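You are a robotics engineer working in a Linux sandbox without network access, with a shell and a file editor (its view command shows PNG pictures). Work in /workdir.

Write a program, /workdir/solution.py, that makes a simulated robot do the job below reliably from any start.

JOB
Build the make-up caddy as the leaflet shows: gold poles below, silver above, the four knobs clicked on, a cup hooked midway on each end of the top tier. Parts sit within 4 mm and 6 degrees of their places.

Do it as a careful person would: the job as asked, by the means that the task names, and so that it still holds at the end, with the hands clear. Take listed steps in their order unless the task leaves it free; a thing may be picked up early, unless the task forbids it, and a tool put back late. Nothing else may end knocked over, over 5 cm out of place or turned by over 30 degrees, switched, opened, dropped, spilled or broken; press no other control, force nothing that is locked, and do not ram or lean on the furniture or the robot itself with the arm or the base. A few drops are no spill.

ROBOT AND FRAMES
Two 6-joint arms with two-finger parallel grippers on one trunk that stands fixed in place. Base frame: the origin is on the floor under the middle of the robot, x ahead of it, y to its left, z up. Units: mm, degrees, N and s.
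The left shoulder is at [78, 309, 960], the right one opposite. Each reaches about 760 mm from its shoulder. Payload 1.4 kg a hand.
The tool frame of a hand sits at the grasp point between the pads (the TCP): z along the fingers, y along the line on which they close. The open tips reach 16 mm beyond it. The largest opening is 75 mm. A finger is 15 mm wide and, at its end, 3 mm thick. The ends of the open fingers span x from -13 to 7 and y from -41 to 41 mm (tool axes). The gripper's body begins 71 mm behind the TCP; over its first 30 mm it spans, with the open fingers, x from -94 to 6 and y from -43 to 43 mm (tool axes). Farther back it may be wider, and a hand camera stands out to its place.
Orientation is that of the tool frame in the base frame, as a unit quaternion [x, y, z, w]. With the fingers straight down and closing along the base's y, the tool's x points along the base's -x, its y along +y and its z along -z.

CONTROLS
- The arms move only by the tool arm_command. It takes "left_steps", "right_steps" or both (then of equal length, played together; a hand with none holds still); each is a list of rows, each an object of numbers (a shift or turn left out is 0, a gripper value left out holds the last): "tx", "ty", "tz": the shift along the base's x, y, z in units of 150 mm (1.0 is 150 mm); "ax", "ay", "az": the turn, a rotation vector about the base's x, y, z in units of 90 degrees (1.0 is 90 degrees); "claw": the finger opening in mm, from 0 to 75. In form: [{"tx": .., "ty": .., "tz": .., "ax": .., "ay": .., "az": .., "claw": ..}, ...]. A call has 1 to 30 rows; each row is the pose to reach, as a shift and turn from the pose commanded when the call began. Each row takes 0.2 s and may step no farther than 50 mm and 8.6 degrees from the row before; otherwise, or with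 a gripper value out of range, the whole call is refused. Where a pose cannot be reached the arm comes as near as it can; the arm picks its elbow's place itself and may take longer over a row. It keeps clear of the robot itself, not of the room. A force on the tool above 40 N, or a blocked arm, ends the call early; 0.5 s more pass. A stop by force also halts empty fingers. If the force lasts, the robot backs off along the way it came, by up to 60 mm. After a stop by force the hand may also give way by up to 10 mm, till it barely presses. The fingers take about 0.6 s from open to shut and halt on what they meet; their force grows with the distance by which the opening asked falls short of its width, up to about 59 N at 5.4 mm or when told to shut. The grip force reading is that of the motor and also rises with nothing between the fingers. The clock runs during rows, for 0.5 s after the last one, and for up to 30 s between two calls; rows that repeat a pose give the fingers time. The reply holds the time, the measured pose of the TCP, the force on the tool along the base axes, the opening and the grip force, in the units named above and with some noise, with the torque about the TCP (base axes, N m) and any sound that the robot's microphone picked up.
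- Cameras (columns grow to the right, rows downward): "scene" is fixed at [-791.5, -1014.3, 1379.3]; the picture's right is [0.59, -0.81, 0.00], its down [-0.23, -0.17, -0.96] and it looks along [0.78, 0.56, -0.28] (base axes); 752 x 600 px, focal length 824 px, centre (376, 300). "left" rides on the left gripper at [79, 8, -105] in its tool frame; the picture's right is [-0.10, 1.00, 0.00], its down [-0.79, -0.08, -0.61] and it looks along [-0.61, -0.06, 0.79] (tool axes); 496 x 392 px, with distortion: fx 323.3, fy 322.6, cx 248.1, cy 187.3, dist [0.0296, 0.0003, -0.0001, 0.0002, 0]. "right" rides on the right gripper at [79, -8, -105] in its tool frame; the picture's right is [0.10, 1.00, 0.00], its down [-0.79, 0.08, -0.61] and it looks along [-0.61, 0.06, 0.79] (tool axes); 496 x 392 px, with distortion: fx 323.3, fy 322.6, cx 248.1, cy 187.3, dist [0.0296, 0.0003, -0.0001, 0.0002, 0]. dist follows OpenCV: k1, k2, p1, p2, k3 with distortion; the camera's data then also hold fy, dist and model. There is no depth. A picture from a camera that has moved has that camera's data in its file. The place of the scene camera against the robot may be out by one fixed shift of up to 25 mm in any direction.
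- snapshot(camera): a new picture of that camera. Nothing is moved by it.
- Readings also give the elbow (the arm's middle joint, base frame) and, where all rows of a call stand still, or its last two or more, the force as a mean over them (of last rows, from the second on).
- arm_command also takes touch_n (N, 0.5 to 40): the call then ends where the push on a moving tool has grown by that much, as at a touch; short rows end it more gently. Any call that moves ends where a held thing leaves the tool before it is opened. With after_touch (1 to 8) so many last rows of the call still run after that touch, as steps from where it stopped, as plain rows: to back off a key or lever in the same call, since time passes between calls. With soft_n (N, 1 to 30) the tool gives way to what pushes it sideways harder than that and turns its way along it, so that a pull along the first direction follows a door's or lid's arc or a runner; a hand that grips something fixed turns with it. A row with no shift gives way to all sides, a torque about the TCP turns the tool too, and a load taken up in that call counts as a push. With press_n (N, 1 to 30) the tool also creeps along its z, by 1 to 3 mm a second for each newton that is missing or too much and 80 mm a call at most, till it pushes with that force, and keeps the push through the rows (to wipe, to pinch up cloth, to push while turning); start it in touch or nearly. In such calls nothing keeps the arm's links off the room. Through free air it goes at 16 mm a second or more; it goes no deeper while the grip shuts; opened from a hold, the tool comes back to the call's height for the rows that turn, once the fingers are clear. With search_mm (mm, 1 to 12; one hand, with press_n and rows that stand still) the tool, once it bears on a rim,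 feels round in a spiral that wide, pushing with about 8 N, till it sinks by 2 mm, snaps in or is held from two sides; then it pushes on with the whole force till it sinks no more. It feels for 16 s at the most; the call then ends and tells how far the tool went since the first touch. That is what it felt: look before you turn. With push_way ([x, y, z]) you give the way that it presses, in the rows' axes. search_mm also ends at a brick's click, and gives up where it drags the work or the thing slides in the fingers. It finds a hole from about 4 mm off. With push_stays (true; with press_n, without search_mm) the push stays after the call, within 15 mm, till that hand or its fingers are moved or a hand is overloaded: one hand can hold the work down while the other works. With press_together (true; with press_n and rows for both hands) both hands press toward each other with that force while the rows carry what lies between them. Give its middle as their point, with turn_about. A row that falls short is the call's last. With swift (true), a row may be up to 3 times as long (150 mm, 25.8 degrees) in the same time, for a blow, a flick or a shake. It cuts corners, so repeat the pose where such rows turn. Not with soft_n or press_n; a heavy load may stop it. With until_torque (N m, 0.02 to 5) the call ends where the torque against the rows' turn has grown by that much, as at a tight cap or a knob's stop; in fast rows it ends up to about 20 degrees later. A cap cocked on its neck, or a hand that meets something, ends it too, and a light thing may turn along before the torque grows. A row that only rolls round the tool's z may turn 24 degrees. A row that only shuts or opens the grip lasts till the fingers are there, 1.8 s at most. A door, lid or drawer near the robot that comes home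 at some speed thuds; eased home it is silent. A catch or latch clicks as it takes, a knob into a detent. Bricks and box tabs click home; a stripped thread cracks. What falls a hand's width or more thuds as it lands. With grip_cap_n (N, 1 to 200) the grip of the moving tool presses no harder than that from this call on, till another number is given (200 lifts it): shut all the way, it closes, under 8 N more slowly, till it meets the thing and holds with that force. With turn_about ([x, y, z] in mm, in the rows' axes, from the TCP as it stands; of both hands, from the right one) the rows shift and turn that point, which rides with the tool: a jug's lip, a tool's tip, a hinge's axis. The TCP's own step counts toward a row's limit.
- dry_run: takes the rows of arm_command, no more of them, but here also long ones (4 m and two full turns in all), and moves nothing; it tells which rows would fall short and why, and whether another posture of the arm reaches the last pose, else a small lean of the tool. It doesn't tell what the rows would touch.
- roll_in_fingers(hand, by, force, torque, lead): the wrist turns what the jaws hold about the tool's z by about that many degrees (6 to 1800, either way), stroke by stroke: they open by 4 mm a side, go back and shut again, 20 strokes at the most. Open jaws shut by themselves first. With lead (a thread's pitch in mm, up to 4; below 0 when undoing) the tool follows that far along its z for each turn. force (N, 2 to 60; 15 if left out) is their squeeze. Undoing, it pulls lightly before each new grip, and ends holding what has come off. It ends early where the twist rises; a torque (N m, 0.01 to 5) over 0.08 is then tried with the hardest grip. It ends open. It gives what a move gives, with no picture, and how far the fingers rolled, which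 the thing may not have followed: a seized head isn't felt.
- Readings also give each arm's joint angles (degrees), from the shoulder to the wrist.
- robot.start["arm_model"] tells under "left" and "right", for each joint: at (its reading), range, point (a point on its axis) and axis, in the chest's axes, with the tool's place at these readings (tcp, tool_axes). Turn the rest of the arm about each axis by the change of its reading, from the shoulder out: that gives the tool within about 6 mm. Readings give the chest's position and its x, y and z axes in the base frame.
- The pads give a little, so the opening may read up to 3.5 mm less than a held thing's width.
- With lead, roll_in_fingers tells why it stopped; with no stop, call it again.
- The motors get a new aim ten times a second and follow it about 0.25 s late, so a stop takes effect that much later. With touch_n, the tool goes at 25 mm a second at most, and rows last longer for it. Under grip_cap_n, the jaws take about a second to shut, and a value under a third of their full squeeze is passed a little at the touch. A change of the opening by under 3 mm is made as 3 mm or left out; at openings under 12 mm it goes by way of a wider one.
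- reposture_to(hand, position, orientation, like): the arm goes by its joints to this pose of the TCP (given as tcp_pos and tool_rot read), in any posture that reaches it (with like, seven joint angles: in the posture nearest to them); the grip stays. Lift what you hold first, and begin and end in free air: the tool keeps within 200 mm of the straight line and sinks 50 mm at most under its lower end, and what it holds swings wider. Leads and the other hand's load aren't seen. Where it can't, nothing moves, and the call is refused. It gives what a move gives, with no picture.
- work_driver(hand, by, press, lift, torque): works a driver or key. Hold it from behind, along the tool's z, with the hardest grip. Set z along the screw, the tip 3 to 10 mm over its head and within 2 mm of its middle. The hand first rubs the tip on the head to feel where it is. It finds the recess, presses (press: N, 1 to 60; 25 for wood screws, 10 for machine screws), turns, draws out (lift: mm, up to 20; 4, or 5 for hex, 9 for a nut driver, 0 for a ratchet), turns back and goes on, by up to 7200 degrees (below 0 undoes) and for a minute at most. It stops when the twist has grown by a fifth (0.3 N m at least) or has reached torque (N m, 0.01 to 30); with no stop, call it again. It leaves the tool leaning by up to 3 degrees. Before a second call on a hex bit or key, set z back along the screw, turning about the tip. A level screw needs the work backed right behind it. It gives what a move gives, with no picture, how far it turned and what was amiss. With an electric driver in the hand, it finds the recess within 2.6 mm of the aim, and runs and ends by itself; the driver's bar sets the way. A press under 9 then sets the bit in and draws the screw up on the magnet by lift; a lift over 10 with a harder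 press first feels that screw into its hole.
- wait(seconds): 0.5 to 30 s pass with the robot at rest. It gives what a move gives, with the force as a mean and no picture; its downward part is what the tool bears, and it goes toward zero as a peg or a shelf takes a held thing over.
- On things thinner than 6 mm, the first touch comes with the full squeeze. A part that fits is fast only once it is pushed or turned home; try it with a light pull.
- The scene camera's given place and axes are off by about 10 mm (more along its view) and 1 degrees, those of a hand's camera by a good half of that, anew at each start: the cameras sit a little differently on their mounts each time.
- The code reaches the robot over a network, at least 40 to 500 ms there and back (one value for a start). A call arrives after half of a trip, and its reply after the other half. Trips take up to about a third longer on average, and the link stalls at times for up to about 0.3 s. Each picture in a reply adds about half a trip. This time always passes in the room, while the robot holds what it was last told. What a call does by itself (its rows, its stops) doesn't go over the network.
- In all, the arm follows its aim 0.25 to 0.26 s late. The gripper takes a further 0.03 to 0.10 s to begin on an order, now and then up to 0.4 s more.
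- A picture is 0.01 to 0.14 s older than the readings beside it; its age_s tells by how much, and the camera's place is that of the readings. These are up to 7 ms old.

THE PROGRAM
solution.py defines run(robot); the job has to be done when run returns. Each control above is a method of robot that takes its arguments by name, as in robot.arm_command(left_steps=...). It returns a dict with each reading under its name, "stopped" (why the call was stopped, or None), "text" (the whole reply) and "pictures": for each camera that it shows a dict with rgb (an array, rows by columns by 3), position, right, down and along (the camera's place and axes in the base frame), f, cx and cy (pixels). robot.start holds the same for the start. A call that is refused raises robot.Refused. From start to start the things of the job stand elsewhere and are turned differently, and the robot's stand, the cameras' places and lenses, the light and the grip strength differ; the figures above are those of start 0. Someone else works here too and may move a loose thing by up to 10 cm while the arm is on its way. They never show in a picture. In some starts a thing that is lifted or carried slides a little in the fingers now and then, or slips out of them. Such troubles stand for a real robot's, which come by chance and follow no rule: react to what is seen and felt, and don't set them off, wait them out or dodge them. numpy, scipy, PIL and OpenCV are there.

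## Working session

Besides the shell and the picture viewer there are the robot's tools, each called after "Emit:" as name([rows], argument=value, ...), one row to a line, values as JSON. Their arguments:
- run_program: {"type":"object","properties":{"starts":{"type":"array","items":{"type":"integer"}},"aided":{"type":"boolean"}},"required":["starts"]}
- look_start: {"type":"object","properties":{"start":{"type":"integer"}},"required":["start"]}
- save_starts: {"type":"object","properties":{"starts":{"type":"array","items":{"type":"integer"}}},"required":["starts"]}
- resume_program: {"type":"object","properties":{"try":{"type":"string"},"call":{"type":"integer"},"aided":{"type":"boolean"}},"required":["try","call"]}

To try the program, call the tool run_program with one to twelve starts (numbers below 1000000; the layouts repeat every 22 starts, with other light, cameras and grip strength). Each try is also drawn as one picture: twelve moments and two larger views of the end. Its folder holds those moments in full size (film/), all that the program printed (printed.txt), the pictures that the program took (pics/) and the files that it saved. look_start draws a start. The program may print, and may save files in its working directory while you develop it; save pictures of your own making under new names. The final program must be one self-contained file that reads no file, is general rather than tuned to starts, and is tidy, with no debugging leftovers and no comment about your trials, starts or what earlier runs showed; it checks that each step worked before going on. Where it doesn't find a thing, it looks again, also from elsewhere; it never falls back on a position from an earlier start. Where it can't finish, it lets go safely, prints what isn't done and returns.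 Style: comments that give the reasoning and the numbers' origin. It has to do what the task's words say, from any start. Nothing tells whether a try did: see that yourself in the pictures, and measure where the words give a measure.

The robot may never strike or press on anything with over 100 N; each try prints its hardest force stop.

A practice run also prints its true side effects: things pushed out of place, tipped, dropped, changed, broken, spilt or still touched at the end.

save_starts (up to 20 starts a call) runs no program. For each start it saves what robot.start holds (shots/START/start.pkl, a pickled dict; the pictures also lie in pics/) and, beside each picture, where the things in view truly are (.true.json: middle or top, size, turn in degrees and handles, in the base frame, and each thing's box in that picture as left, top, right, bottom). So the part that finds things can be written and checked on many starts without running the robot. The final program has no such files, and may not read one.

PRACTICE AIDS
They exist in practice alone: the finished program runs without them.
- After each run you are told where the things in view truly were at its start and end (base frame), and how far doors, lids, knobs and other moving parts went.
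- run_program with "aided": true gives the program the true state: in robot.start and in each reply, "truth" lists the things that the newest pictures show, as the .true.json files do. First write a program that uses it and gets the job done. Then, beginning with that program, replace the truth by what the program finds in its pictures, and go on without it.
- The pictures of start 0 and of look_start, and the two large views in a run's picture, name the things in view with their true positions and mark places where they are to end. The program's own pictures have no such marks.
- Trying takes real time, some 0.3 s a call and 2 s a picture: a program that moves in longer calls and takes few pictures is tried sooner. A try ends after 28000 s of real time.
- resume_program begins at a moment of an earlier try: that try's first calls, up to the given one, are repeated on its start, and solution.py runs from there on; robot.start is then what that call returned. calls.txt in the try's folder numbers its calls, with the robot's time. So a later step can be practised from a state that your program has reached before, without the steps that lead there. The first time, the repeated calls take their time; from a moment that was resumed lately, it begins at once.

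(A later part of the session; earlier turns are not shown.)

```bash
cd /workdir/dev; sed -n 262,362p src/90_job.py
```

```text
    def push_home(self, arm, place, tool, height):
        """Lowers the held part till it bears, and presses a knob on. Gives whether that worked. Under load
        the soft wrist would drag the light caddy sideways, so each step also steers back onto the line,
        and in the end, come what may, the command goes back the way it came."""
        self.heard = ""
        newtons = self.lower(arm, tool, height, -6)
        home = -6 < height() < max(3.5, place.depth / 3)
        pressing = home and place.kind is KNOB
        unloaded = tool(height() + FLEX * newtons - 1.5 * pressing)     # a knob sinks by 1.5 mm as it snaps
        try:
            home = self.press(arm, tool, height) if pressing else home
        finally:
            self.ease(arm, unloaded)
        note("  eased", miss(self.held_by(arm), self.goal(place)), arm.force, home, self.heard)
        return home

    def press(self, arm, tool, height):
        """Presses harder and harder till the knob snaps, which takes about 14 N; the task names 30 at the
        most. Gives whether it did."""
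        if self.would_meet(arm, [stepped(arm.reading, arm.lead_for(20))]):
            self.go_home(self.other(arm))
        with contextlib.suppress(HeldBack):
            for newtons in [5] + [3] * 10:
                if not self.snapped() and arm.force[Z] < 30 and height() > -30 * FLEX - 4:
                    self.steer(arm, tool(height()), arm.lead_for(newtons))
        return self.snapped()

    def snapped(self):
        return max(self.heard.rfind("snap"), self.heard.rfind("click")) > self.heard.rfind("pop")

    def line_up(self, move, place, tool, goal):
        """Steers the held part to 3 mm short of its first touch. Gives whether it met nothing on the way."""
        for gap in (12, 3, 3, 3):
            if not self.servo(move.arm, tool(place.depth + gap), 0.8 if gap < 5 else 2):
                return False
            self.shake(move.thing, 0.4)
            believed = miss(move.thing, goal())
            self.look_at_joint(move, place)
            note("  gap", gap, miss(move.thing, goal()), miss(move.thing, goal()) - believed)
            if gap < 5 and norm(miss(move.thing, goal()) - believed) < 1:
                break
        return self.servo(move.arm, tool(place.depth + 3), 0.8, 6)

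    def insert(self, move, place):
        arm, thing, carrier = move.arm, move.thing, self.filled[place.carrier]
        both, aside, hover = [arm, self.other(arm)], np.zeros(2), max(HOVER[thing.kind], place.depth + 18)

        def goal():
            return nearest_likeness(place.kind, self.goal(place), move.goal)

        def height():
            return miss(thing, goal())[Z]

        def tool(z):
            out = np.interp(z, *CUP_WAY) if place.kind is CUP else 0
            return shift(*aside * (z > place.depth - 4), z) @ goal() @ shift(-out) @ inverse(thing.guess.T)

        self.check_hold(move)
        self.watch(move, place, 0.1)
        self.shake(self.base, 1)
        self.look(both[1:], carrier)
        self.approach(arm, shift(z=-hover) @ tool(hover), hover, move.grasp.opening)
        for attempt in range(4):
            self.shake(thing, 1.5 + attempt)
            self.look(both, thing, carrier)
            self.check_hold(move)
            note("  hover", untwist(thing.guess.T @ move.grasp.T))
            if self.line_up(move, place, tool, goal) and self.push_home(arm, place, tool, height):
                break
            note("  missed", miss(thing, goal()), arm.force)
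            self.servo(arm, shift(z=max(place.depth + 14 - height(), 12)) @ arm.T, 3)
            self.shake(self.base, 1)
            if norm(arm.force) > BUMP:      # up here it can only be the watcher that is in the way
                self.go_home(both[1])
            aside = 1.2 * attempt * unit(RANDOM.normal(size=2))     # in case the pictures mislead
        else:
            raise Trouble(f"the {thing.kind.name} does not go home")
        self.release(arm, carrier, goal(), 1.5, 2.5)
        self.shake(self.base, 1)
        if place.kind is KNOB and self.snapped():       # pulling at it now would lift the tier
            self.seat(thing, place)
        self.look(both, thing)
        note("  seated", miss(thing, goal()), self.heard)
        if not thing.seated:
            if place.kind is KNOB or not self.sits(thing, place):
                raise Trouble(f"the {thing.kind.name} does not sit right")
            self.seat(thing, place)

    def seat(self, thing, place):
        """The fits hold a part more exactly than a picture can tell; only a cup has play."""
        carrier = self.filled[place.carrier]
        thing.put(carrier, *((thing.T, 1, 1.5) if place.kind is CUP else (self.goal(place), 0.4, 0.4)))
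        thing.seated, self.filled[place.name] = True, thing

    # ---------------------------------------------------------------------------------- planning

    def resting_spots(self, thing, space, count=90):
        """Free places on the mat, the roomiest of many random ones. A tier may hang over the edge."""
        kind, rest = thing.kind, resting_poses(thing.kind)[thing.kind in (GOLD, SILVER)]
        x, y, yaw = (RANDOM.uniform(-limit, limit, 2000) for limit in (MAT_X, MAT_Y, 180))
```

```bash
cd /workdir/dev; cat src/80_bench.py
```

```text
# ------------------------------------------------------------------------- moving and looking

TABLE_AREA = (-230, 300), (-490, 490)       # where loose parts can lie within reach, in the mat's frame
GONE, DOUBTFUL = 0.22, 0.6                  # a part in its believed place gives a merit of 0.4 to 1
# The soft arm pushes with about 1 N for each mm that it is sent too far, so it sinks by short steps
# and stops at a force that friction alone (up to 4 N) does not give.
SINK, BUMP = 12.0, 7.5
PATIENCE = 42                               # so many plain failures are borne in all


class Trouble(Exception):
    """A step did not work out; the message says how. A grave one uses up more of the patience."""

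    def __init__(self, message, weight=1):
        super().__init__(message)
        self.weight = weight


class HeldBack(Trouble):
    """The robot has cut a move short, lest the arm meet the other one or the deck."""


def rows_for(arm, poses, claw=None, origin=None):
    """The argument of arm_command or dry_run that leads from the origin through the poses."""
    steps = [step_between(arm.reading if origin is None else origin, T) / [150, 150, 150, 90, 90, 90] for T in poses]
    grip = {} if claw is None else {"claw": float(claw)}
    return {arm.name + "_steps": [dict(zip(("tx", "ty", "tz", "ax", "ay", "az"), s.tolist()), **grip) for s in steps]}


def note(*words):
    print(*words)


class Bench:
    """The robot and all that is known about the table: it moves the arms and looks."""

    def __init__(self, robot):
        self.robot, self.belief, self.heard = robot, Belief(), ""
        self.arms = [Arm(self.belief, name) for name in SIDES]
        self.read(robot.start)
        self.homes = {arm: backward(arm.side, shift(270, 430 * arm.side, 1010) @ pointing(20 * arm.side, 0))
                      for arm in self.arms}
        self.mat = self.new(MAT, None, shift(500, 0, MAT_TOP))
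        upright = spread((0.5, 0.5, 0.2), (0.4, 0.4, 0))
        self.parts = [self.new(kind, self.mat, shift(ROW_X, side * y), upright)
                      for kind, side in ((GOLD, 1), (SILVER, -1)) for y in ROW_YS]
        fittings = [self.new(HOLDER, self.mat, shift(ROW_X, y)) for y in ROW_YS]
        fittings += [self.new(PEG, self.mat, shift(ROW_X, y)) for y in PEG_YS]
        self.known = [self.mat, *fittings, *self.parts]
        self.base = self.new(BASE, self.mat, np.eye(4))
        self.parts.append(self.base)
        self.parts += [self.new(kind, self.mat, np.eye(4)) for kind in [TIER] * 2 + [CUP] * 2 + [KNOB] * 4]
        self.floor = MAT_TOP + GOLD_TIP + 15        # until the table has been seen, the arms stay above all parts
        self.seen = []                              # the sightings of the last look
        self.suspect = None                         # a place at which things were not as believed
        self.letdowns = []                          # places at which a part was made out but could not be had

    def new(self, kind, parent, T, covariance=np.zeros((6, 6))):
        return Thing(self.belief, kind, parent, T, covariance)

    def other(self, arm):
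        return self.arms[arm is self.arms[0]]

    def held_by(self, arm):
        return next((thing for thing in self.known if thing.parent is arm), None)

    def free_arms(self):
        return [arm for arm in self.arms if not self.held_by(arm)]

    def missing(self):
        return [part for part in self.parts if part not in self.known]

    def lose(self, thing):
        self.suspect = thing.middle
        thing.put(self.mat, thing.T, 0, 0)
        self.known.remove(thing)

    def space(self, without=None, around=None):
        """The things that stand, and the arm `around` as it is now."""
        clouds = [apply(thing.T, thing.kind.skin) for thing in self.known[1:]
                  if thing is not without and thing.parent not in self.arms]
        if around:
            clouds.append(arm_cloud(around, around.q, around.width, self.load(around)))
        return Space(self.mat.T, clouds, self.floor)

    def load(self, arm):
        """Some 400 points on what the arm holds, in the tool frame. They are scattered as far as the soft
        wrist swings them on the way, by some 6 degrees."""
        if thing := self.held_by(arm):
            points = apply(thing.guess.T, thing.kind.skin[::len(thing.kind.skin) // 400 + 1])
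            return points + 0.11 * norm(points)[:, None] * np.resize(BALL, points.shape)
        return None

    # ------------------------------------------------------------------------------------ moving

    def read(self, reply):
        self.heard += str(reply.get("heard", ""))
        for arm in self.arms:
            turned = Rotation.from_quat(reply[arm.name + "_tool_rot"]).as_matrix()
            arm.read(pose(turned, arm.bias + reply[arm.name + "_tcp_pos"]))
            arm.width, arm.force = max(reply[arm.name + "_gripper_width"], 0), np.array(reply[arm.name + "_ft_force"])

    def command(self, arm, poses, claw=None, origin=None, **options):
        """Plays rows through these read poses. They count from the reading, so the lead that the
        command has over the soft arm is kept."""
        reply = self.robot.arm_command(**rows_for(arm, poses, claw, origin), **options)
        self.read(reply)
        thing = self.held_by(arm)
        if thing and (arm.width < 0.8 or "left the tool" in reply["text"]):     # the thinnest wall reads 1.9 mm
            self.lose(thing)
            raise Trouble(f"the {thing.kind.name} slipped out of the {arm.name} hand")
        if reply["stopped"]:
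            self.suspect, arm.sent = arm.T[:3, 3], arm.reading      # the robot has backed off by itself
            raise Trouble(f"the {arm.name} arm was stopped: {reply['stopped']}", PATIENCE / 3)
        if "would meet" in reply["text"]:
            raise HeldBack(f"the {arm.name} arm was held back from the robot itself")

    def would_meet(self, arm, poses, origin=None):
        return "would meet" in self.robot.dry_run(**rows_for(arm, poses, origin=origin))["text"]

    def grip(self, arm, opening, force=200):
        self.command(arm, [arm.reading] * 3, opening, grip_cap_n=force)

    def make_room(self, arm, postures, width):
        """Sends the other arm home if it is in the way of these postures; if need be, this one goes first."""
        other = self.other(arm)
        space = Space(self.mat.T, [arm_cloud(other, other.q, other.width, self.load(other))])
        if space.tree_distance(*ball_centres(arm, np.array(postures), width, self.load(arm))).min() < 13:
            if not (self.go_home(other) or self.go_home(arm) and self.go_home(other)):
                raise Trouble(f"the {other.name} arm cannot make room")

    def go_home(self, arm):
        return self.find_way(arm, self.homes[arm])

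    def travel(self, arm, goal, claw=None, polite=True):
        """Takes the arm to these joint angles on a free way, and gives whether it got there. If asked
        politely, the other arm makes room. As a last try the arm goes by way of its home."""
        if claw is not None and claw < arm.width - 3:
            self.grip(arm, claw)
        if polite:
            self.make_room(arm, [goal], max(arm.width, claw or 0))
        there = self.find_way(arm, goal) or any(self.go_home(each) and self.find_way(arm, goal)
                                                for each in ([self.other(arm), arm] if polite else [arm]))
        if there and claw is not None and claw > arm.width + 3:
            self.grip(arm, claw)
        return there

    def find_way(self, arm, goal):
        """Plans a way and plays it in rows of at most 40 mm and 7 degrees, shorter ones toward its ends
        and corners. Gives whether the arm got there."""
        path, poses = find_path(arm, self.space(around=self.other(arm)), goal, self.load(arm)), [arm.reading]
        if path is None:
            return False
        for a, b in itertools.pairwise(path):
            q = straight(a, b, 10)
            steps = np.array([step_between(A, B) for A, B in itertools.pairwise(forward(arm.side, q))])
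            effort = np.r_[0, np.cumsum(np.maximum(norm(steps[:, :3]) / 40, norm(steps[:, 3:]) / 7))]
            count = math.ceil(effort[-1] + 1.2)
            speeds = np.minimum(np.minimum(np.arange(count), np.arange(count)[::-1]) + 0.4, 1)
            shares = np.interp(np.cumsum(speeds) / speeds.sum() * effort[-1], effort, np.linspace(0, 1, len(q)))
            poses += list(forward(arm.side, a + shares[:, None] * (b - a)))
        for k in range(0, len(poses) - 1, 30):
            # An arm that is held back would leave the planned way, so the robot is asked first.
            leg = poses[k + 1:k + 31]
            if self.would_meet(arm, leg, poses[k]):
                note("  dry run says no")
                return False
            self.command(arm, leg, origin=poses[k])
            if norm(step_between(arm.reading, leg[-1]) * [1, 1, 1, 3, 3, 3]) > 30:
                note("  fell short", step_between(arm.reading, leg[-1]))
                return False
        return True

    def shift_by(self, arm, step, speed):
        """Moves the command straight by a step, so many mm a row."""
        count = min(30, math.ceil(max(norm(step[:3]) / speed, norm(step[3:]) / 4, 1)))
        self.command(arm, [stepped(arm.reading, step * (k + 1) / count) for k in range(count)])

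    def servo(self, arm, T, tolerance, tries=2):
        """Brings the real tool straight to T, and gives whether it met nothing. The soft arm misses, so it
        is sent on by what is left. Far out it sticks and then jumps by some mm, so later steps are cut
        down and the tolerance widens."""
        sinks = max(0, math.floor((arm.T[Z, 3] - T[Z, 3] + SINK / 2) / SINK))
        for k in range(-sinks, tries):
            left, step = step_between(arm.T, T), step_between(arm.reading, arm.reading_for(T))
            near = max(norm(left[:3]), norm(left[3:])) < tolerance * max(1, 0.6 * (k - 1))
            if not near and (norm(arm.force) < BUMP or step[Z] > 3):
                step *= np.interp(k, (1, 3), (1, 0.5))
                step[Z] = max(step[Z], np.clip(step[Z] + 5, -SINK, -SINK / 2))      # the last steps are the shortest
                self.shift_by(arm, step, 12 if step[Z] > 3 else 6)
        return norm(arm.force) < BUMP

    # ----------------------------------------------------------------------------------- looking

    def picture(self, arm):
        reply = self.robot.snapshot(camera=arm.name)
        picture, self.heard = reply["pictures"][arm.name], self.heard + str(reply.get("heard", ""))
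        camera = pose(np.transpose([picture["right"], picture["down"], picture["along"]]), picture["position"])
        tool = camera @ inverse(camera_mount(arm.side))
        arm.bias += 0.3 * np.clip(step_between(arm.reading, tool)[:3], -1.5, 1.5)
        arm.read(tool)
        return picture

    def view(self, arm, own_slop=False):
        """A new view. One that is to outlast the arm's next move needs a slop of its own."""
        picture = self.picture(arm)
        slop = Guess(self.belief, np.eye(4), SLOP) if own_slop else arm.slop
        blocks = arm.blocks() + self.other(arm).blocks() + [apply(DECK[0], box(*np.outer(DECK[1], (-1, 1))))]
        return View(picture, arm.balance, arm.links() + [slop, arm.mount], blocks)

    def fit(self, views, *options):
        return fit(self.belief, views, self.known, [thing for thing in self.known if thing.kind is not PEG], *options)

    def merit(self, views, thing):
        """From 0 to 1, how well the last look bears out a thing's pose. If little of it shows, it tends to a half."""
        share, count = agreement(self.seen, thing)
        colour = colour_agreement(views, thing, [other for other in self.known if other is not thing], 0.5)
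        note("      merit", thing.kind.name, share, count, colour)
        return (share * min(1, colour / 0.5) * count + 5) / (count + 10)

    def riders(self, mover):
        return [thing for thing in self.known if thing.rides_on(mover)]

    def shake(self, mover, mm):
        """Allows that a thing has slid between the pads, or been nudged on what carries it, by about so much."""
        if mover.parent in self.arms:
            mover.loosen((mm, 0.3 * mm, mm), (0.4 * mm, 1.3 * mm, 0.4 * mm), mover.parent.T)
        else:
            loose = 0.05 if len(self.riders(mover)) > 1 else 0.4        # the caddy stands on its four feet
            mover.loosen((mm, mm, loose * mm), np.array([loose, loose, min(80 / mover.kind.shape.radius, 3)]) * mm)

    def slips(self, mover):
        """Motions by which a thing may have gone astray, and their sizes: in the plane of the pads or of the
        table, and farther along its own axes. The first is no motion."""
        held, radius = mover.parent in self.arms, mover.kind.shape.radius
        plane = mover.parent.T @ shift(z=8) @ turn(X, 90) if held else shift(*mover.middle)
        x, y = grid(*[np.linspace(-1, 1, 41) * (14 if held else 22)] * 2)
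        u, v, angle = RANDOM.normal(size=(3, 600)) * [[6], [6], [min(600 / radius, 30)]] * RANDOM.uniform(size=(3, 600))
        motions = [shift()[None], plane @ np.r_[shift(x, y), shift(u, v) @ turn(Z, angle)] @ inverse(plane)]
        for axis in mover.T[:3, :3].T:      # only a part in a joint can also sit too high
            if abs(axis @ plane[:3, Z]) < 0.3 or mover.parent in self.parts:
                motions.append(shift(*np.outer(axis, np.arange(-1, 1, 0.01) * max(radius, 25))))
        motions, corners = np.concatenate(motions), apply(mover.T, mover.kind.skin[::len(mover.kind.skin) // 8])
        return motions, norm(apply(motions, corners) - corners).mean(1)

    def reconsider(self, mover, views, prior):
        """The fit follows the nearest edges, which are the wrong ones after a slip or a nudge. So the
        edges vote on many motions, and the winner is fitted too. It stays if it explains clearly more."""
        riders, (motions, sizes) = self.riders(mover), self.slips(mover)
        share, count = agreement(self.seen, *riders)
        # A long jump needs more proof, and so does a held part that only its own hand's camera sees.
        margins = (3 + 0.03 * count) * (1 + np.minimum(sizes, 12) / 6)
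        margins *= 2 if mover.parent in self.arms and len(views) == 1 else 1
        votes = sum(s.votes(motions) for s in self.seen if s.thing in riders) - margins
        if not count or (share > DOUBTFUL and votes.max() < votes[0] + margins[0]):
            return
        best, fitted = votes.argmax(), self.belief.saved()
        mover.guess.T, self.belief.P = inverse(mover.parent.T) @ motions[best] @ mover.T, prior[1].copy()
        self.shake(mover, max(sizes[best], 2 if share > DOUBTFUL else 3))
        widened, seen = self.belief.P.copy(), self.fit(views, 12, prior[0])
        (new_share, new_count), rest = agreement(seen, *riders), set(self.known) - set(riders)
        (rest_share, rest_count), new_rest_share = agreement(self.seen, *rest), agreement(seen, *rest)[0]
        gain = (new_share - share) * min(count, new_count) + min(0, (new_rest_share - rest_share) * rest_count + 3)
        note("    refit" if gain > margins[best] else "    kept", mover.kind.name, share, count, new_share, new_count, sizes[best], gain)
        if gain > margins[best]:
            self.seen, prior[1][:] = seen, widened
        else:
            self.belief.restore(fitted)

    def settle(self, views, things):
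        """Fits all known things to the views, and makes sure of those given. Gives their merits."""
        prior = self.belief.saved()
        self.seen = self.fit(views)
        for mover in dict.fromkeys(thing.root() for thing in things):
            self.reconsider(mover, views, prior)
        return {thing: self.merit(views, thing) for thing in things}

    def look(self, arms, *things, least=GONE):
        """Takes a picture with each of the arms and makes sure of the things."""
        merits = self.settle([self.view(arm) for arm in arms], things)
        note("    look", [(thing.kind.name, merit) for thing, merit in merits.items()])
        for thing, merit in merits.items():
            if merit < least:
                self.suspect = thing.middle
                raise Trouble(f"the {thing.kind.name} is not where it was")

    def calibrate(self, arm):
        """The camera sits up to 17 mm from its given place. Its own fingers, dark against the wall, show where.
        Edges behind them mislead, so the fit starts from several places, and if need be the hand turns away."""
        results, offsets = [], np.r_[np.zeros((1, 3)), 7 * np.eye(3), -7 * np.eye(3)]
        for x, y, heading, tilt in ((450, 430, 20, 38), (380, 500, 50, 38), (420, 460, 35, 10)):
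            self.travel(arm, backward(arm.side, shift(x, y * arm.side, 1000) @ pointing(heading * arm.side, tilt)))
            pictures = {}
            for opening in (20, 75):
                self.grip(arm, opening)
                pictures[arm.width] = picture = self.picture(arm)
            if not results:
                arm.balance = white_balance([picture])
            results += [fit_fingers(arm, pictures, offset) for offset in offsets]
            share, mount, covariance = max(results, key=lambda result: result[0])
            note("fingers", arm.name, [r[0] for r in results], step_between(camera_mount(arm.side), mount))
            if share > 0.78:        # a right fit gives 0.8 to 1, a wrong one less
                break
        arm.mount.reset(mount, covariance)
        arm.lens = View(picture, arm.balance, [arm.mount], [c for link, c in arm_blocks(arm.side, 75) if link == 6])

    def tour(self, spots, count, distances, earlier=()):
        """Takes so many views that between them show the spots as often and as variously as may be."""
        def shown(arm, cameras):
            seen = apply(inverse(cameras), spots)
            visible = arm.lens.shows(arm.lens.pixels(seen), seen[..., Z])
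            toward = cameras[:, None, :3, 3] - spots
            visible &= toward[..., Z] * (spots[:, X] - DECK_EDGE) > -toward[..., X] * (DECK_TOP - spots[:, Z])
            return visible * np.minimum(1, 350 / norm(toward)) ** 2 * (unit(toward)[..., Z] > 0.35), unit(toward)

        space, options, chosen = self.space(), [], []
        for arm in self.free_arms():
            q, cameras = viewpoints(arm, space, spots, distances, (-25, 35), 300)
            worth, toward = shown(arm, cameras)
            if len(spots) < 40:
                worth = worth * line_of_sight(space, cameras, spots, 45)
            options += [[arm, *option] for option in zip(q, worth, toward)]
        taken = [tuple(a[0] for a in shown(self.arms[0], view.T[None])) for view in earlier]
        for _ in range(min(count, len(options))):
            for worth, toward in taken:
                for option in options:      # a spot that has been seen is worth less, most so from the same side
                    option[2] = option[2] * (1 - worth * (0.3 + 0.6 * np.maximum((option[3] * toward).sum(1), 0) ** 8))
            arm, q, *last = options.pop(max(range(len(options)), key=lambda k: options[k][2].sum()))
            chosen.append((arm, q))
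            taken = [last]
        views = []
        while chosen:
            arm, q = chosen.pop(min(range(len(chosen)), key=lambda k: norm((chosen[k][1] - chosen[k][0].q) * SWING)
                                    + 1e4 * (chosen[k][0] is not chosen[0][0])))
            if self.travel(arm, q, 75):
                views.append(self.view(arm, own_slop=True))
        return views

    def ground(self, spacing, around=None, radius=0):
        """Points a little above the mat's level: all over the table, or just around a place."""
        points = apply(self.mat.T, np.stack(grid(*(np.arange(*ends, spacing) for ends in TABLE_AREA), [10]), -1))
        return points if around is None else points[norm(points[:, :2] - around[:2]) < radius]

    def survey(self):
        """Finds the mat, the arms' errors and the loose parts."""
        for arm in self.arms:
            self.calibrate(arm)
        count, views = len(self.belief.guesses), []
        for arm, (x, y, heading) in itertools.product(self.arms, ((300, 330, -5), (280, 150, -25))):
            self.travel(arm, backward(arm.side, shift(x, y * arm.side, 1020) @ pointing(heading * arm.side, 0)))
            views.append(self.view(arm, own_slop=True))
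        if rough_mat(views) is None:
            views += self.tour(self.ground(35), 8, (280, 450), views)
        if (rough := rough_mat(views)) is None:
            raise Trouble("the mat is not to be seen", PATIENCE / 2)
        self.mat.guess.reset(rough, spread((25, 25, 1), (0.05, 0.05, 3)))
        views += self.tour(self.ground(35), 12, (280, 450), views)
        fitted = self.fit_mat(views)
        if fitted:
            self.floor = MAT_TOP + HOOK_TOP + 10        # the poles are known now, and the rest is lower than this
            self.find_missing(views, self.ground(20))
        self.belief.forget_from(count)
        if not fitted:
            raise Trouble("the pictures of the mat do not agree", PATIENCE / 4)
        self.floor = self.mat.T[Z, 3] - MAT_THICKNESS

    def fit_mat(self, views):
        """Fits the mat and the arms' errors, and gives whether that worked. An arm whose views have
        caught the wrong edges starts again from errors drawn by chance."""
        def share(arm):         # a right fit gives 0.7 to 0.9, a wrong one about 0.2
            return agreement([s for s in seen if s.view.chain[-1] is arm.mount], *self.known)[0]

        (means, prior), results = self.belief.saved(), []
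        while len(results) < 12:
            fit(self.belief, views, self.known, [self.mat], 60, means)
            self.belief.P = prior.copy()        # the same pictures are used again, with the poles to sharpen the fit
            seen = self.fit(views, 12)
            note("mat", untwist(self.mat.T), [share(arm) for arm in self.arms], [arm.offsets for arm in self.arms])
            results.append((min(map(share, self.arms)), self.belief.saved()))
            if results[-1][0] > 0.6:
                break
            drawn = RANDOM.normal(size=len(prior)) * np.sqrt(abs(prior.diagonal()))
            good = [g for arm in self.arms if share(arm) > 0.6 for g in (self.mat.guess, arm.stand, *arm.errors)]
            self.belief.restore(([guess.T if guess in good else T @ twist(drawn[guess.slot])
                                  for guess, T in zip(self.belief.guesses, means)], prior))
        least, best = max(results, key=lambda result: result[0])
        self.belief.restore(best if least > 0.45 else (means, prior))
        return least > 0.45

    def find(self, kind, views, starts, known):
        """Yields the poses of parts of one kind, fitted from each list of starting poses. The plain ones come
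        first. Then the best of the doubtful ones get a closer look, and those that stay so come last."""
        def matched(poses):
            merit, T = best_match(views, kind, poses, known, spread(4, (5, 5, 4 if kind in (BASE, TIER) else 20)))
            note("find", kind.name, merit, apply(T, kind.shape.middle), T[Z, Z])
            return merit * 0.85 ** sum(norm(apply(T, kind.shape.middle) - place) < 25 for place in self.letdowns), T

        # Edges alone match by chance more easily than with a colour, most so those of a slim pole.
        (least, plain), doubtful, last = {SILVER: (0.5, 0.8), TIER: (0.5, 0.7)}.get(kind, (0.3, 0.6)), [], []
        for poses in starts:
            merit, T = matched(poses)
            if merit > plain:
                yield T
            elif merit > least / 2:
                doubtful.append((merit, T, poses))
        for _, T, poses in sorted(doubtful, key=lambda result: -result[0])[:6]:
            if (earlier := matched([T]))[0] > least / 2:        # else it has been found since
                middle, near = apply(T, kind.shape.middle), 170 + 1.2 * kind.shape.radius
                closer = self.tour(middle + kind.shape.radius * BALL[:12] * [1, 1, 0], 3, (near, near + 70))
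                views += closer
                self.fit(closer, 8)
                note("  closer")
                merit, T = max([matched(poses + [T])] + [earlier] * bool(kind.colour), key=lambda result: result[0])
                if merit > (least + plain) / 2:
                    yield T
                else:
                    last.append((merit, T))
        for merit, T in sorted(last, key=lambda result: -result[0]):
            if merit > least and matched([T])[0] > least / 2:
                yield T

    def found(self, thing, T, views):
        thing.put(self.mat, T, 3, 4)
        self.known.append(thing)
        fit(self.belief, views, self.known, [thing], 6)

    def find_missing(self, views, area, hints=()):
        """Seeks the missing parts at the hinted poses, on the table, and then in the trays."""
        for kind in (BASE, TIER, CUP, KNOB, GOLD, SILVER):
            missing = [part for part in self.missing() if part.kind is kind]
            count = len(missing) + {SILVER: 15, TIER: 6}.get(kind, 4)
            starts = [[[T] for hinted, T in hints if hinted is kind],
                      rough_poses(views, kind, area, self.mat.T[Z, 3] - 2, self.known, count)]
            for tray in self.known if kind not in (BASE, TIER) else ():
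                points, others = apply(tray.T, tray.kind.shape.points), [t for t in self.known if t is not tray]
                if tray.kind in (BASE, TIER) and (kind.colour, tray.kind) != (PINK, BASE):
                    floor = tray.T[Z, 3] + (17.5 if tray.kind is BASE else 2)
                    starts.append(rough_poses(views, kind, points, floor, others, len(missing) + 4))
            for thing, T in zip(missing, self.find(kind, views, itertools.chain(*starts), self.known)):
                self.found(thing, T, views)
```

```bash
cd /workdir/dev; cat src/70_planning.py; cat src/20_shapes.py | sed -n 60,172p
```

```text
# ------------------------------------------------------------------------------------- planning

RANDOM = np.random.default_rng(1)
FAR = 25.0                                                  # clearances beyond this are all alike
SWING = np.array([10, 10, 8, 4.5, 3.5, 2])                  # mm that a degree of each joint moves the hand
DECK_EDGE, DECK_TOP = 175.0, 857.0                          # the deck that the arms stand on
DECK = shift(DECK_EDGE - 100, 0, DECK_TOP - 32), (100, 425, 32)         # boxes: their middle and half sizes
TRUNK = shift(0, 0, 1300), (60, 60, 500)
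# The leaflet's easel stands behind the mat's right half; this is a box around it in the mat's frame.
LEAFLET = shift(397, -327, 120) @ turn(Z, -77), (220, 106, 145)


def ball_centres(arm, q, width, load=None):
    """Centres and radii of an arm's balls at read joint angles; `load` adds points in the tool frame."""
    balls = arm_balls(arm.side, round(width))
    if load is not None:
        balls = np.r_[balls, np.c_[np.full(len(load), 6), load, np.zeros(len(load))]]
    frames = arm.frames(q)
    centres = np.empty(q.shape[:-1] + (len(balls), 3))
    for link in set(balls[:, 0]):
        centres[..., balls[:, 0] == link, :] = apply(frames[int(link)], balls[balls[:, 0] == link, 1:4])
    return centres, balls[:, 4] + 3 * (balls[:, 4] > 14)    # the big balls are the rougher fit


def arm_cloud(arm, q, width, load=None):
    """Points round an arm. The robot holds the other one back up to 23 mm before the balls meet; 13 mm
    of that are added here, and every plan keeps at least 13 more."""
    centres, radii = ball_centres(arm, q, width, load)
    big = radii > 7
    return np.r_[centres[~big], (centres[big, None] + (radii[big, None, None] + 13) * BALL).reshape(-1, 3)]


def box_distance(points, T, half_sizes):
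    beyond = abs(apply(inverse(T), points)) - half_sizes
    return norm(np.maximum(beyond, 0)) + np.minimum(beyond.max(-1), 0)


class Space:
    """What must not be touched: points on the things, the mat, the table and a few boxes."""

    def __init__(self, mat, clouds, floor=MAT_TOP - MAT_THICKNESS):
        self.mat, self.clouds, self.floor = mat, clouds, floor
        self.tree = cKDTree(np.concatenate([np.zeros((1, 3)), *clouds]), balanced_tree=False, compact_nodes=False)

    def plus(self, *clouds):
        return Space(self.mat, [*self.clouds, *clouds], self.floor)

    def tree_distance(self, centres, radii):
        """From each ball to the nearest of the points."""
        radii, gaps = np.broadcast_to(radii, centres.shape[:-1]), np.zeros(centres.shape[:-1])
        for group in (radii < 14, radii >= 14):
            gaps[group] = self.tree.query(centres[group], distance_upper_bound=FAR + radii[group].max(initial=0))[0]
        return np.minimum(gaps - radii, FAR)

    def distance(self, centres, radii):
        """From each ball to the nearest thing."""
        boxes = DECK, TRUNK, (self.mat @ LEAFLET[0], LEAFLET[1])
        to_boxes = np.min([box_distance(centres, *b) for b in boxes], 0) - radii
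        return np.minimum(self.tree_distance(centres, radii), to_boxes)

    def height(self, centres, radii=0.0, wider=0):
        """From each ball to the table or the mat, which may be taken to be wider than it is."""
        above_mat = box_distance(centres, self.mat @ shift(z=-50), (MAT_X + wider, MAT_Y + wider, 50))
        return np.minimum(above_mat, centres[..., Z] - self.floor) - radii

    def gaps(self, arm, q, width, load=None):
        """An arm's clearance, and how far it stays above parts that may lie where they are not known to be."""
        centres, radii = ball_centres(arm, q, width, load)
        return np.stack([np.minimum(self.distance(centres, radii), self.height(centres, radii)).min(-1),
                         (centres[..., Z] - radii).min(-1) - MAT_TOP - BASE_RIM + 5], -1)

    def clearance(self, arm, q, width, load=None):
        return self.gaps(arm, q, width, load)[..., 0]


def straight(a, b, spacing):
    return a + np.linspace(0, 1, int(norm((b - a) * SWING) / spacing) + 2)[:, None] * (b - a)


def find_path(arm, space, goal, load=None, room=15.0):
    """The joint angles at the corners of a short free way to the goal, or None. It is a random
    roadmap whose legs are checked only when the shortest way uses them."""
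    ends = np.array([arm.q, goal])
    at_ends = space.gaps(arm, ends, arm.width, load)

    def free(q):
        # Near an end that is itself tight, the way only has to widen as it leaves.
        needed = (at_ends - 1 + 0.1 * norm((q[:, None] - ends) * SWING)[..., None]).min(1)
        return (space.gaps(arm, q, arm.width, load) >= np.minimum(needed, room)).all(-1)

    if free(straight(*ends, 12)).all():
        return ends
    for count in (150, 600):
        up, back = grid((40, 90, 150), (0, 60, 140))
        tools = forward(arm.side, ends)[:, None]
        away = unit((tools[..., :3, 3] - shoulder(arm.side)) * [1, 1, 0]) * back[:, None]
        raised = backward(arm.side, shift(-away[..., X], -away[..., Y], up) @ tools).reshape(-1, 6)
        scatter = RANDOM.normal(size=(count, 6)) * [25, 25, 25, 25, 15, 20] * RANDOM.uniform(0.2, 1.3, (count, 1))
        nodes = np.r_[raised, ends[0] + RANDOM.uniform(0, 1, (count, 1)) * (ends[1] - ends[0]) + scatter]
        nodes = nodes[joint_margin(nodes) > 3]
        nodes = np.r_[ends, nodes[free(nodes)]]
        lengths, checked = norm((nodes[:, None] - nodes) * SWING) + 40, set()
        while len(checked) < count:
            previous = dijkstra(lengths, indices=1, return_predecessors=True)[1]
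            if previous[0] < 0:
                break
            way = [0]
            while way[-1] != 1:
                way.append(previous[way[-1]])
            for leg in set(itertools.pairwise(way)) - checked:
                checked.add(leg)
                if not free(straight(*nodes[list(leg)], 12)).all():
                    lengths[leg] = lengths[leg[::-1]] = 0           # no leg
                    break
            else:
                return nodes[way]
    return None


def viewpoints(arm, space, targets, distances, tilts, wanted=150, count=3000):
    """Random free postures whose camera faces one of the targets. While too few turn up, the ranges
    of distance and tilt widen. Gives joints and cameras."""
    def between(low, high):
        return RANDOM.uniform(low, high, count)

    mount, joints = arm.mount.T, np.zeros((0, 6))
    for wider in range(0, 32, 4):
        tools = pointing(between(-150, 150), between(tilts[0] - wider, tilts[1] + wider))
        cameras = tools @ mount @ turn(Z, between(-20, 20))
        cameras[:, :3, 3] = targets[RANDOM.integers(len(targets), size=count)]
        # The target shows just beyond the fingertips, where the picture is free all across.
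        ray = unit(np.c_[between(-0.1, 0.1), between(-0.25, -0.1), np.ones(count)])
        ray *= between(distances[0], distances[1] + 4 * wider)[:, None]
        q = arm.joints_for(cameras @ shift(*-ray.T) @ inverse(mount))
        q = q[joint_margin(q) > 6][:600]
        joints = np.r_[joints, q[space.clearance(arm, q, 75) > 20]]
        if len(joints) >= wanted:
            break
    return joints, arm.frames(joints)[-1] @ mount


def line_of_sight(space, cameras, targets, short_of):
    """For each camera and target, whether the way between is free until so many mm before the target."""
    toward = cameras[:, None, :3, 3] - targets
    points = targets[:, None] + unit(toward)[:, :, None] * np.arange(short_of, 260, 8.0)[:, None]
    beyond = np.arange(short_of, 260, 8.0) > norm(toward)[..., None]
    return ((space.tree.query(points, distance_upper_bound=6)[0] > 5) | beyond).all(-1)


# --------------------------------------------------------------------------------------- grasps

# T is the tool in the part's frame; `swing` is how the closing jaws turn the part before that holds.
Grasp = collections.namedtuple("Grasp", "T width opening cost swing", defaults=[np.eye(4)])
Move = collections.namedtuple("Move", "cost thing arm grasp start goal")
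SLACK = 2.5         # mm or degrees of the planned margins that may be used up once a part is in the hand
HOVER = {BASE: 45, TIER: 45, GOLD: 70, SILVER: 60, KNOB: 45, CUP: 50}       # the fingers are then clear above it


def finger_drop(tilt):
    """How far the fingertips' lowest corner lies under the TCP."""
    return 16 * math.cos(math.radians(tilt)) + 7 * abs(math.sin(math.radians(tilt)))


def pole_grasps(kind, makeshift):
    """Just under the shoulder, and best at a tilt of 40 degrees: that passes the pin and reaches far."""
    top = GOLD_SHOULDER if kind is GOLD else SILVER_SHOULDER
    holds = (14, 3, 5, 0), (28, 3, 10, 0.3), (28, 0, 12.5, 0.8)        # the last is for a pole that lies
    for (below, across, depth, cost), tilt in itertools.product(holds, range(-140, 141, 10)):
        yield Grasp(shift(z=top - below) @ pointing(0, tilt) @ shift(across, 0, -depth), 2 * POLE_RADIUS, 34,
                    cost + abs(abs(tilt) - 40) / 100)
    if makeshift:       # askew across a pole that lies
        for along, way, askew, tilt in zip(*grid((-25, 0, 20), (0, 180), range(-54, 55, 18), (0, 20, 35, 44, 50))):
            spot = inverse(resting_poses(kind)[1]) @ shift(along, 0, POLE_RADIUS)
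            yield Grasp(spot @ pointing(way, tilt) @ shift(-2, 0, -12.5), 2 * POLE_RADIUS, round(32 + 0.8 * abs(askew)),
                        2 + abs(askew) / 18, spot @ turn(Z, askew) @ inverse(spot))


def knob_grasps(kind, makeshift):
    """By the ball and near the fingertips, since the ball lies only 10 mm above the table."""
    for tilt, (depth, opening, cost) in itertools.product(range(-150, 151, 6), ((10, 35, 0), (12.5, 29, 1))):
        yield Grasp(shift(z=BALL_HEIGHT) @ pointing(0, tilt) @ shift(1, 0, -depth), 2 * BALL_RADIUS, opening, cost)
    if makeshift:       # askew by the ball, or from the ball to the stem's end
        lying = resting_poses(kind)[0]
        ball, end = apply(lying, [[0, 0, BALL_HEIGHT], [0, 0, 0]])
        for heading, tilt, roll in zip(*grid(range(0, 360, 15), (-30, 0, 20, 35, 44, 50, 53, 56), (0, -18, 18))):
            tool = pointing(heading, tilt) @ turn(Z, roll) @ shift(1, 0, -12.5)
            reach = abs((end - ball) @ tool[:3, Y])
            middle, width, opening = (ball, 21, 33) if reach < 19 else (ball + 0.35 * (end - ball), 12 + reach, 48)
            if roll == 0 or tilt > 45:
                yield Grasp(inverse(lying) @ shift(*middle) @ tool, round(width), opening, 2 + abs(roll) / 18)


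def tray_grasps(kind, _):
    """By a wall, as deep as the floor allows, and best near the centre of mass."""
    for heading, tilt in itertools.product((0, 90, 180, 270), (-30, -15, 0, 15, 30, 40, 50, 58)):
        out, alongs = (TRAY_Y, (0, -15, 15, -35, 35, -55)) if heading % 180 == 0 else (TRAY_X, (0, -15, 15))
        z = (BASE_RIM if kind is BASE else TIER_RIM) - 18 + finger_drop(tilt)
        for side, along in itertools.product((1, -1), alongs):
            yield Grasp(turn(Z, heading) @ shift(along, side * (out - WALL / 2), z) @ pointing(0, tilt), WALL, 22,
                        abs(along) / 50 + out / 200)


def cup_grasps(_, makeshift):
    """Across the cup, or by one of the three walls that have no hook."""
    walls = shift(1.4 - CUP_X) @ turn(Z, 90), shift(-3, CUP_Y - 1.4), shift(-3, 1.4 - CUP_Y)
    for way, tilt in itertools.product((0, 180), range(-120, 121, 10)):
        z, tool = CUP_RIM - 17 + finger_drop(tilt), turn(Z, way) @ pointing(0, tilt)
        yield Grasp(shift(-3, 0, 26) @ tool @ shift(z=-4), 2 * CUP_Y, 64, 0.3)
        if abs(tilt) <= 60:
            yield from (Grasp(wall @ shift(z=z) @ tool, WALL, 20, cost) for wall, cost in zip(walls, (0.2, 0.6, 0.6)))
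    if makeshift:       # by the top of a wall and askew, which reaches farthest
        walls = walls[0], shift(y=CUP_Y - 1.4), shift(y=1.4 - CUP_Y)
        for wall, way, askew, tilt in itertools.product(walls, (0, 180), range(-24, 25, 12), (0, 30, 45, 50, 55, 60)):
            spot = wall @ turn(Z, way)
            yield Grasp(spot @ shift(-4, 0, CUP_RIM - 11 + finger_drop(tilt)) @ pointing(0, tilt), WALL, 24,
                        2 + abs(askew) / 12, spot @ turn(Z, askew) @ inverse(spot))


@functools.cache
def grasps_of(kind, makeshift=False):
    """The ways to hold a part in which the open hand clears it. For round parts, `likenesses` supplies
    the turn about their axis. Makeshift grasps only serve to get a part out of a tight or far place."""
    def fits(grasp):
        balls = arm_balls(0, grasp.opening)
        balls = balls[balls[:, 0] == 6]
        gaps = skin.query(apply(grasp.swing @ grasp.T, balls[:, 1:4]))[0] - balls[:, 4]
        return (gaps > np.where(balls[:, 4] > 14, 11, 3)).all()

    skin = cKDTree(kind.skin)
    source = {GOLD: pole_grasps, SILVER: pole_grasps, KNOB: knob_grasps, CUP: cup_grasps}.get(kind, tray_grasps)
    return list(filter(fits, source(kind, makeshift)))


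def likenesses(kind, T, leans=(0, -12, 12, -24, 24)):
    """The poses that look the same as T. A lying round part keeps only those with y about level."""
    if kind is CUP:
        return T[None]
    if kind in (BASE, TIER):
        return T @ turn(Z, [0, 180])
    if T[Z, Z] > 0.85:
        return T @ turn(Z, np.arange(0, 360, 15))
    return T @ turn(Z, math.degrees(math.atan2(T[Z, Y], T[Z, X])) + np.add(*grid((0, 180), leans)))


def grasp_costs(arm, space, kind, grasps, poses, wanted=True, slack=0):
    """For each pose and grasp, how awkward it is to come straight down to it; infinite if impossible."""
    tools = poses[:, None] @ np.array([g.T for g in grasps])
    q = arm.joints_for(shift(z=np.array([0, 0.4, 1]) * HOVER[kind])[:, None, None] @ tools)
    margin = joint_margin(q).min(0) + slack
    # Fingers that point back to their own side put the wrist where the other hand has to watch from.
    costs = 4 * np.exp(-abs(margin) / 6) + 2.5 * np.maximum(arm.side * tools[..., Y, Z], 0)
    # Nearly level fingers press badly, since the wrist is the softest joint.
    tilt = np.degrees(np.arccos(np.clip(-tools[..., Z, Z], -1, 1)))
    costs += np.maximum(tilt - 60, 0) / 8
    costs[(margin < 3) | (tilt > 72 + 4 * slack) | ~np.array(wanted)] = np.inf
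    for opening, level in itertools.product({g.opening for g in grasps}, q):
        chosen = np.isfinite(costs) & [g.opening == opening for g in grasps]
        if chosen.any():
            balls = ball_centres(arm, level[chosen], opening)
            gap, height = space.distance(*balls).min(-1) + slack, space.height(*balls).min(-1) + slack + 1
            tight = 2 * np.exp(-abs(gap) / 4) + np.exp(-abs(height) / 1.5)
            tight += 1.5 * (space.height(*balls, wider=3).min(-1) + slack + 1 < 0)     # a finger may land on the edge
            costs[chosen] += np.where((gap > 1) & (height > 0), tight, np.inf)
    for width in {round(g.width) for g in grasps}:      # shut fingers that bear on a rim keep a part from going home
        chosen = np.isfinite(costs) & [round(g.width) == width for g in grasps]
        if chosen.any():
            gap = space.distance(*ball_centres(arm, q[0][chosen], width)).min(-1)
            costs[chosen] += np.where(gap > 0.3, np.exp(-abs(gap)), np.inf)
    return costs


def best_of(arm, space, kind, grasps, T, slack=0):
    """For each grasp, its least cost among T's likenesses, and that likeness."""
    poses = likenesses(kind, T)
    costs = grasp_costs(arm, space, kind, grasps, poses, slack=slack)
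    return costs.min(0), poses[costs.argmin(0)]


def present_grasp(thing):
    return Grasp(inverse(thing.guess.T), thing.parent.width, thing.parent.opening, 0)


def ways_to_hold(arms, thing, space, whim=0, makeshift=False):
    """For each arm that can: the grasps, their costs, the likenesses they take, and the slack allowed
    later on. A part in the hand has just its grasp. `whim` adds chance to the costs."""
    if thing.parent in arms:
        return [(thing.parent, [present_grasp(thing)], np.zeros(1), [thing.T], SLACK)]
    grasps, ways = grasps_of(thing.kind, makeshift), []
    for arm in arms:
        costs, starts = best_of(arm, space, thing.kind, [g._replace(T=g.swing @ g.T) for g in grasps], thing.T)
        ways.append((arm, grasps, costs + [g.cost for g in grasps] + RANDOM.uniform(0, whim, len(grasps)), starts, 0))
    return ways


def direct_move(ways, thing, goal, space):
    """The best way to bring a thing to the goal without changing the grasp."""
    moves = []
    for arm, grasps, picks, starts, slack in ways:
        puts, goals = best_of(arm, space, thing.kind, grasps, goal, slack)
        # A hand that reaches across the middle leaves the other one no room to watch.
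        puts += np.maximum(-arm.side * (goals @ np.array([g.T for g in grasps]))[:, Y, 3], 0) / 100
        k = (picks + puts).argmin()
        moves.append(Move(picks[k] + puts[k], thing, arm, grasps[k], starts[k], goals[k]))
    return min(moves, key=lambda move: move.cost)


def detour(arms, ways, thing, goal, spots, space, later_space):
    """The best move to one of the resting spots, from which a second move reaches the goal."""
    kind = thing.kind
    poses = np.array([likenesses(kind, spot, [0]) for spot in spots])

    def at_spots(arm, room, grasps, other_end, slack=0):
        wanted = other_end <= min(np.sort(other_end)[:25].max(), 1e3)
        costs = grasp_costs(arm, room, kind, grasps, poses.reshape(-1, 4, 4), wanted, slack)
        return (costs + other_end).reshape(len(spots), -1)

    # Where no second move is in sight, a spot nearer to the goal is still a gain.
    seconds, moves = 30 + norm(spots[:, :3, 3] - goal[:3, 3]) / 20, []
    for arm in arms:
        puts = best_of(arm, later_space, kind, grasps_of(kind), goal)[0] + [g.cost for g in grasps_of(kind)]
        seconds = np.minimum(seconds, at_spots(arm, later_space, grasps_of(kind), puts).min(1))
    for arm, grasps, picks, starts, slack in ways:
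        costs = at_spots(arm, space, grasps, picks, slack) + seconds[:, None]
        spot, likeness, k = np.unravel_index(costs.argmin(), (*poses.shape[:2], len(grasps)))
        moves.append(Move(costs.min(), thing, arm, grasps[k], starts[k], poses[spot, likeness]))
    return min(moves, key=lambda move: move.cost)


def last_resort(thing, spots, space):
    """For a part that sits askew in the fingers: the move that brings it lowest over one of the spots,
    however it is then turned."""
    arm, kind, grasp = thing.parent, thing.kind, present_grasp(thing)
    spots = np.repeat(spots[:, :3, 3], 8, axis=0)
    tools = pointing(RANDOM.uniform(-90, 90, len(spots)), RANDOM.uniform(-30, 60, len(spots)))
    points = np.r_[apply(thing.guess.T, kind.shape.points), box((-13, 7), (-20, 20), (0, 16))]      # and the fingertips
    x, y, z = apply(tools @ thing.guess.T, kind.shape.middle).T
    lift = 1 - apply(tools, points)[..., Z].min(1)
    goals = shift(spots[:, X] - x, spots[:, Y] - y, space.mat[Z, 3] + lift) @ tools @ thing.guess.T
    costs = 60 + z + lift + grasp_costs(arm, space, kind, [grasp], goals, slack=SLACK)[:, 0]
    return Move(costs.min(), thing, arm, grasp, thing.T, goals[costs.argmin()])
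    return capped(rings)


def capped(rings):
    first, last = ((r.mean(0) + 0.001 * (r - r.mean(0)), 0) for r in (rings[0][0], rings[-1][0]))
    return [first, *rings, last]


def box(x, y, z):
    """The eight corners for three (from, to) pairs."""
    return np.array(list(itertools.product(x, y, z)), float)


# ---------------------------------------------------------------------------------------- parts

# All sizes were measured by fitting these shapes to close pictures of the kit.
TRAY_X, TRAY_Y, WALL = 100.0, 60.0, 2.0                 # half sizes of the base and the tiers
CORNERS = [(88.0, 48.0), (-88.0, 48.0), (-88.0, -48.0), (88.0, -48.0)]   # the poles' axes
BASE_RIM, SOCKET_TOP, SOCKET_FLOOR, TIER_RIM, BOSS_TOP = 42.0, 40.5, 21.0, 25.5, 12.5
POLE_RADIUS, PIN_RADIUS = 7.0, 3.8
GOLD_SHOULDER, GOLD_TIP, SILVER_SHOULDER, SILVER_TIP = 89.0, 118.0, 65.3, 87.0
BALL_RADIUS, BALL_HEIGHT, STEM_RADIUS = 10.5, 25.5, 7.7
CUP_X, CUP_Y, CUP_RIM, HOOK_X, HOOK_TOP, LIP_END = 17.0, 22.2, 42.0, 25.1, 44.5, 28.0
MAT_X, MAT_Y, MAT_THICKNESS, MAT_TOP = 160.0, 380.0, 9.0, 754.0
ROW_X, ROW_YS = -115.0, (189.0, 241.0, 293.0, 345.0)    # on the mat: gold poles in holders, silver ones opposite
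PEG_YS = (75.0, 25.0, -25.0, -75.0, *(-y for y in ROW_YS))      # four bare pegs, and those under the silver poles


def tray_shape(bottom, rim, boss):
    walls = square_loft(TRAY_X, TRAY_Y, 8, [(3, bottom), (0.9, bottom + 0.9), (0, bottom + 3), (0, rim),
                                            (WALL, rim), (WALL, bottom + 2)])
    return Shape(walls, *(round_loft([(0, bottom + 2), *boss, (0, boss[-1][1])], at, 16) for at in CORNERS))


def pole_shape(shoulder_height, tip):
    return Shape(round_loft([(0, 0), (POLE_RADIUS, 0), (POLE_RADIUS, shoulder_height, CREASE),
                             (PIN_RADIUS, shoulder_height), (PIN_RADIUS, tip - 2.3), (1.4, tip), (0, tip)]))


def knob_shape():
    arc = np.linspace(-math.acos(STEM_RADIUS / BALL_RADIUS), np.pi / 2, 12)
    ball = [(BALL_RADIUS * math.cos(a), BALL_HEIGHT + BALL_RADIUS * math.sin(a)) for a in arc]
    return Shape(round_loft([(0, 12), (4.2, 12), (4.2, 0, BORE), (STEM_RADIUS, 0), *ball]))


def cup_shape():
    """The hook is on the +x side: a plate on the rim, and a lip that hangs from it."""
    return Shape(square_loft(CUP_X, CUP_Y, 5, [(1, 0), (0, 1), (0, CUP_RIM), (2.8, CUP_RIM), (2.8, 2)]),
                 square_loft(5.3, 18.4, 0.5, [(0, CUP_RIM), (0, HOOK_TOP)], (HOOK_X - 5.3, 0)),
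                 square_loft(1.0, 18.4, 0.5, [(0, LIP_END), (0, CUP_RIM)], (HOOK_X - 1, 0)))


# A finger's cross sections in the tool frame: z, then x of its front and back, then y of its
# inner and outer face counted from the pad.
FINGER = np.array([(-62, 5, -75, 4, 24), (-45, 5, -63.7, 3.3, 22.7), (-9.4, 5.4, -30.5, 0.8, 7.6),
                   (16, 6.5, -7.2, -0.2, 2.4)])


def finger_shape(side):
    rings = [np.array([[front, side * outer, z], [back, side * outer, z], [back, side * inner, z],
                       [front, side * inner, z]])[::side] for z, front, back, inner, outer in FINGER]
    return Shape(capped([(ring, 0) for ring in rings]))


class Kind:
    """What all parts of one sort share. `colour` weighs red, green and blue so that the part stands out."""

    def __init__(self, name, shape, colour=None):
        self.name, self.shape, self.colour = name, shape, colour
        self.skin = shape.skin(2.5 if shape.radius < 200 else 100)


PINK, GOLDEN, GREEN, DARK = (1.5, -2.0, 0.5), (0.9, 0.4, -1.3), (-1.6, 1.6, 0.0), (-0.4, -0.4, -0.4)
BASE = Kind("base", tray_shape(15.5, BASE_RIM, [(10, 17.5), (10, 41), (8, 41), (6.9, 39.2, BORE), (6.9, 21)]), PINK)
TIER = Kind("tier", tray_shape(0, TIER_RIM, [(8, 2), (8, BOSS_TOP), (3.9, BOSS_TOP, BORE), (3.9, 2.5)]))
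GOLD = Kind("gold pole", pole_shape(GOLD_SHOULDER, GOLD_TIP), GOLDEN)
SILVER = Kind("silver pole", pole_shape(SILVER_SHOULDER, SILVER_TIP))
KNOB = Kind("knob", knob_shape(), PINK)
CUP = Kind("cup", cup_shape(), PINK)
MAT = Kind("mat", Shape(square_loft(MAT_X, MAT_Y, 0.1, [(0, -0.1), (0, 0)])), GREEN)
HOLDER = Kind("holder", Shape(round_loft([(0, 0), (12.7, 0), (12.7, 18), (0, 18)])), GOLDEN)
PEG = Kind("peg", Shape(round_loft([(0, 0), (3.8, 0), (3.8, 8), (0, 8)])), GOLDEN)
FINGERS = {side: Kind("finger", finger_shape(side), DARK) for side in (1, -1)}
BALL = unit(np.random.default_rng(0).normal(size=(100, 3)))         # points all over a unit sphere
BASE.skin = np.concatenate([BASE.skin] + [8 * BALL + [x, y, 8] for x, y in CORNERS])    # its grey feet


def arm_blocks(side, width):
    """Convex blocks that cover an arm, as (index into link_frames, corners)."""
    blocks = [(6, box((-94, 8), (-55, 55), (-101, -59))), (6, box((-80, -8), (-36, 36), (-190, -101))),
              (6, box((70, 100), (9 * side - 16, 9 * side + 16), (-134, -103))),
              (6, box((-8, 75), (-15, 15), (-130, -108))),
              (3, box((-35, 75), (-35, 35), (-110, 30))), (2, box((-35, 75), (-35, 35), (-30, FOREARM))),
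              (1, box((-35, 35), (-40, 40), (0, UPPER_ARM + 35))), (0, box((-50, 55), (-50, 50), (-110, 40)))]
    for s, k in itertools.product((1, -1), range(3)):
        blocks.append((6, FINGERS[s].shape.points[4 * k + 4:4 * k + 12] + [0, s * width / 2, 0]))
    return blocks


@functools.cache
def arm_balls(side, width):
    """Balls that fill an arm, as rows of (index into link_frames, x, y, z, radius)."""
    balls = [(6, x, y, -82, 21) for x in (-73, -43, -14) for y in (-28, 0, 28)]
    balls += [(6, 85, 9 * side + y, -119, 12) for y in (-7, 7)] + [(6, x, 6 * side, -119, 11) for x in (10, 28, 46, 64)]
    balls += [(6, -44, 0, -125, 36), (6, -44, 0, -165, 36), (3, 0, 0, 0, 45), (3, 0, 0, -70, 42), (3, 45, 0, -70, 42)]
    balls += [(2, -45 * (1 - k / 4), 0, FOREARM * k / 5, 45) for k in range(5)]
    balls += [(1, 0, 0, UPPER_ARM * k / 4, 50) for k in (2, 3, 4)]
    for z in (14.5, 11, 6, 0, -8, -18, -30, -44, -56):
        front, back, inner, outer = (np.interp(z, FINGER[:, 0], FINGER[:, k]) for k in range(1, 5))
        r = max(1.5, (outer - inner) / 2)
        for x, s in zip(*grid(np.linspace(front - r, back + r, 4 if z > -20 else 5), (1, -1))):
            balls.append((6, x, s * (width / 2 + inner + r), z, r))
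    return np.array(balls)
```

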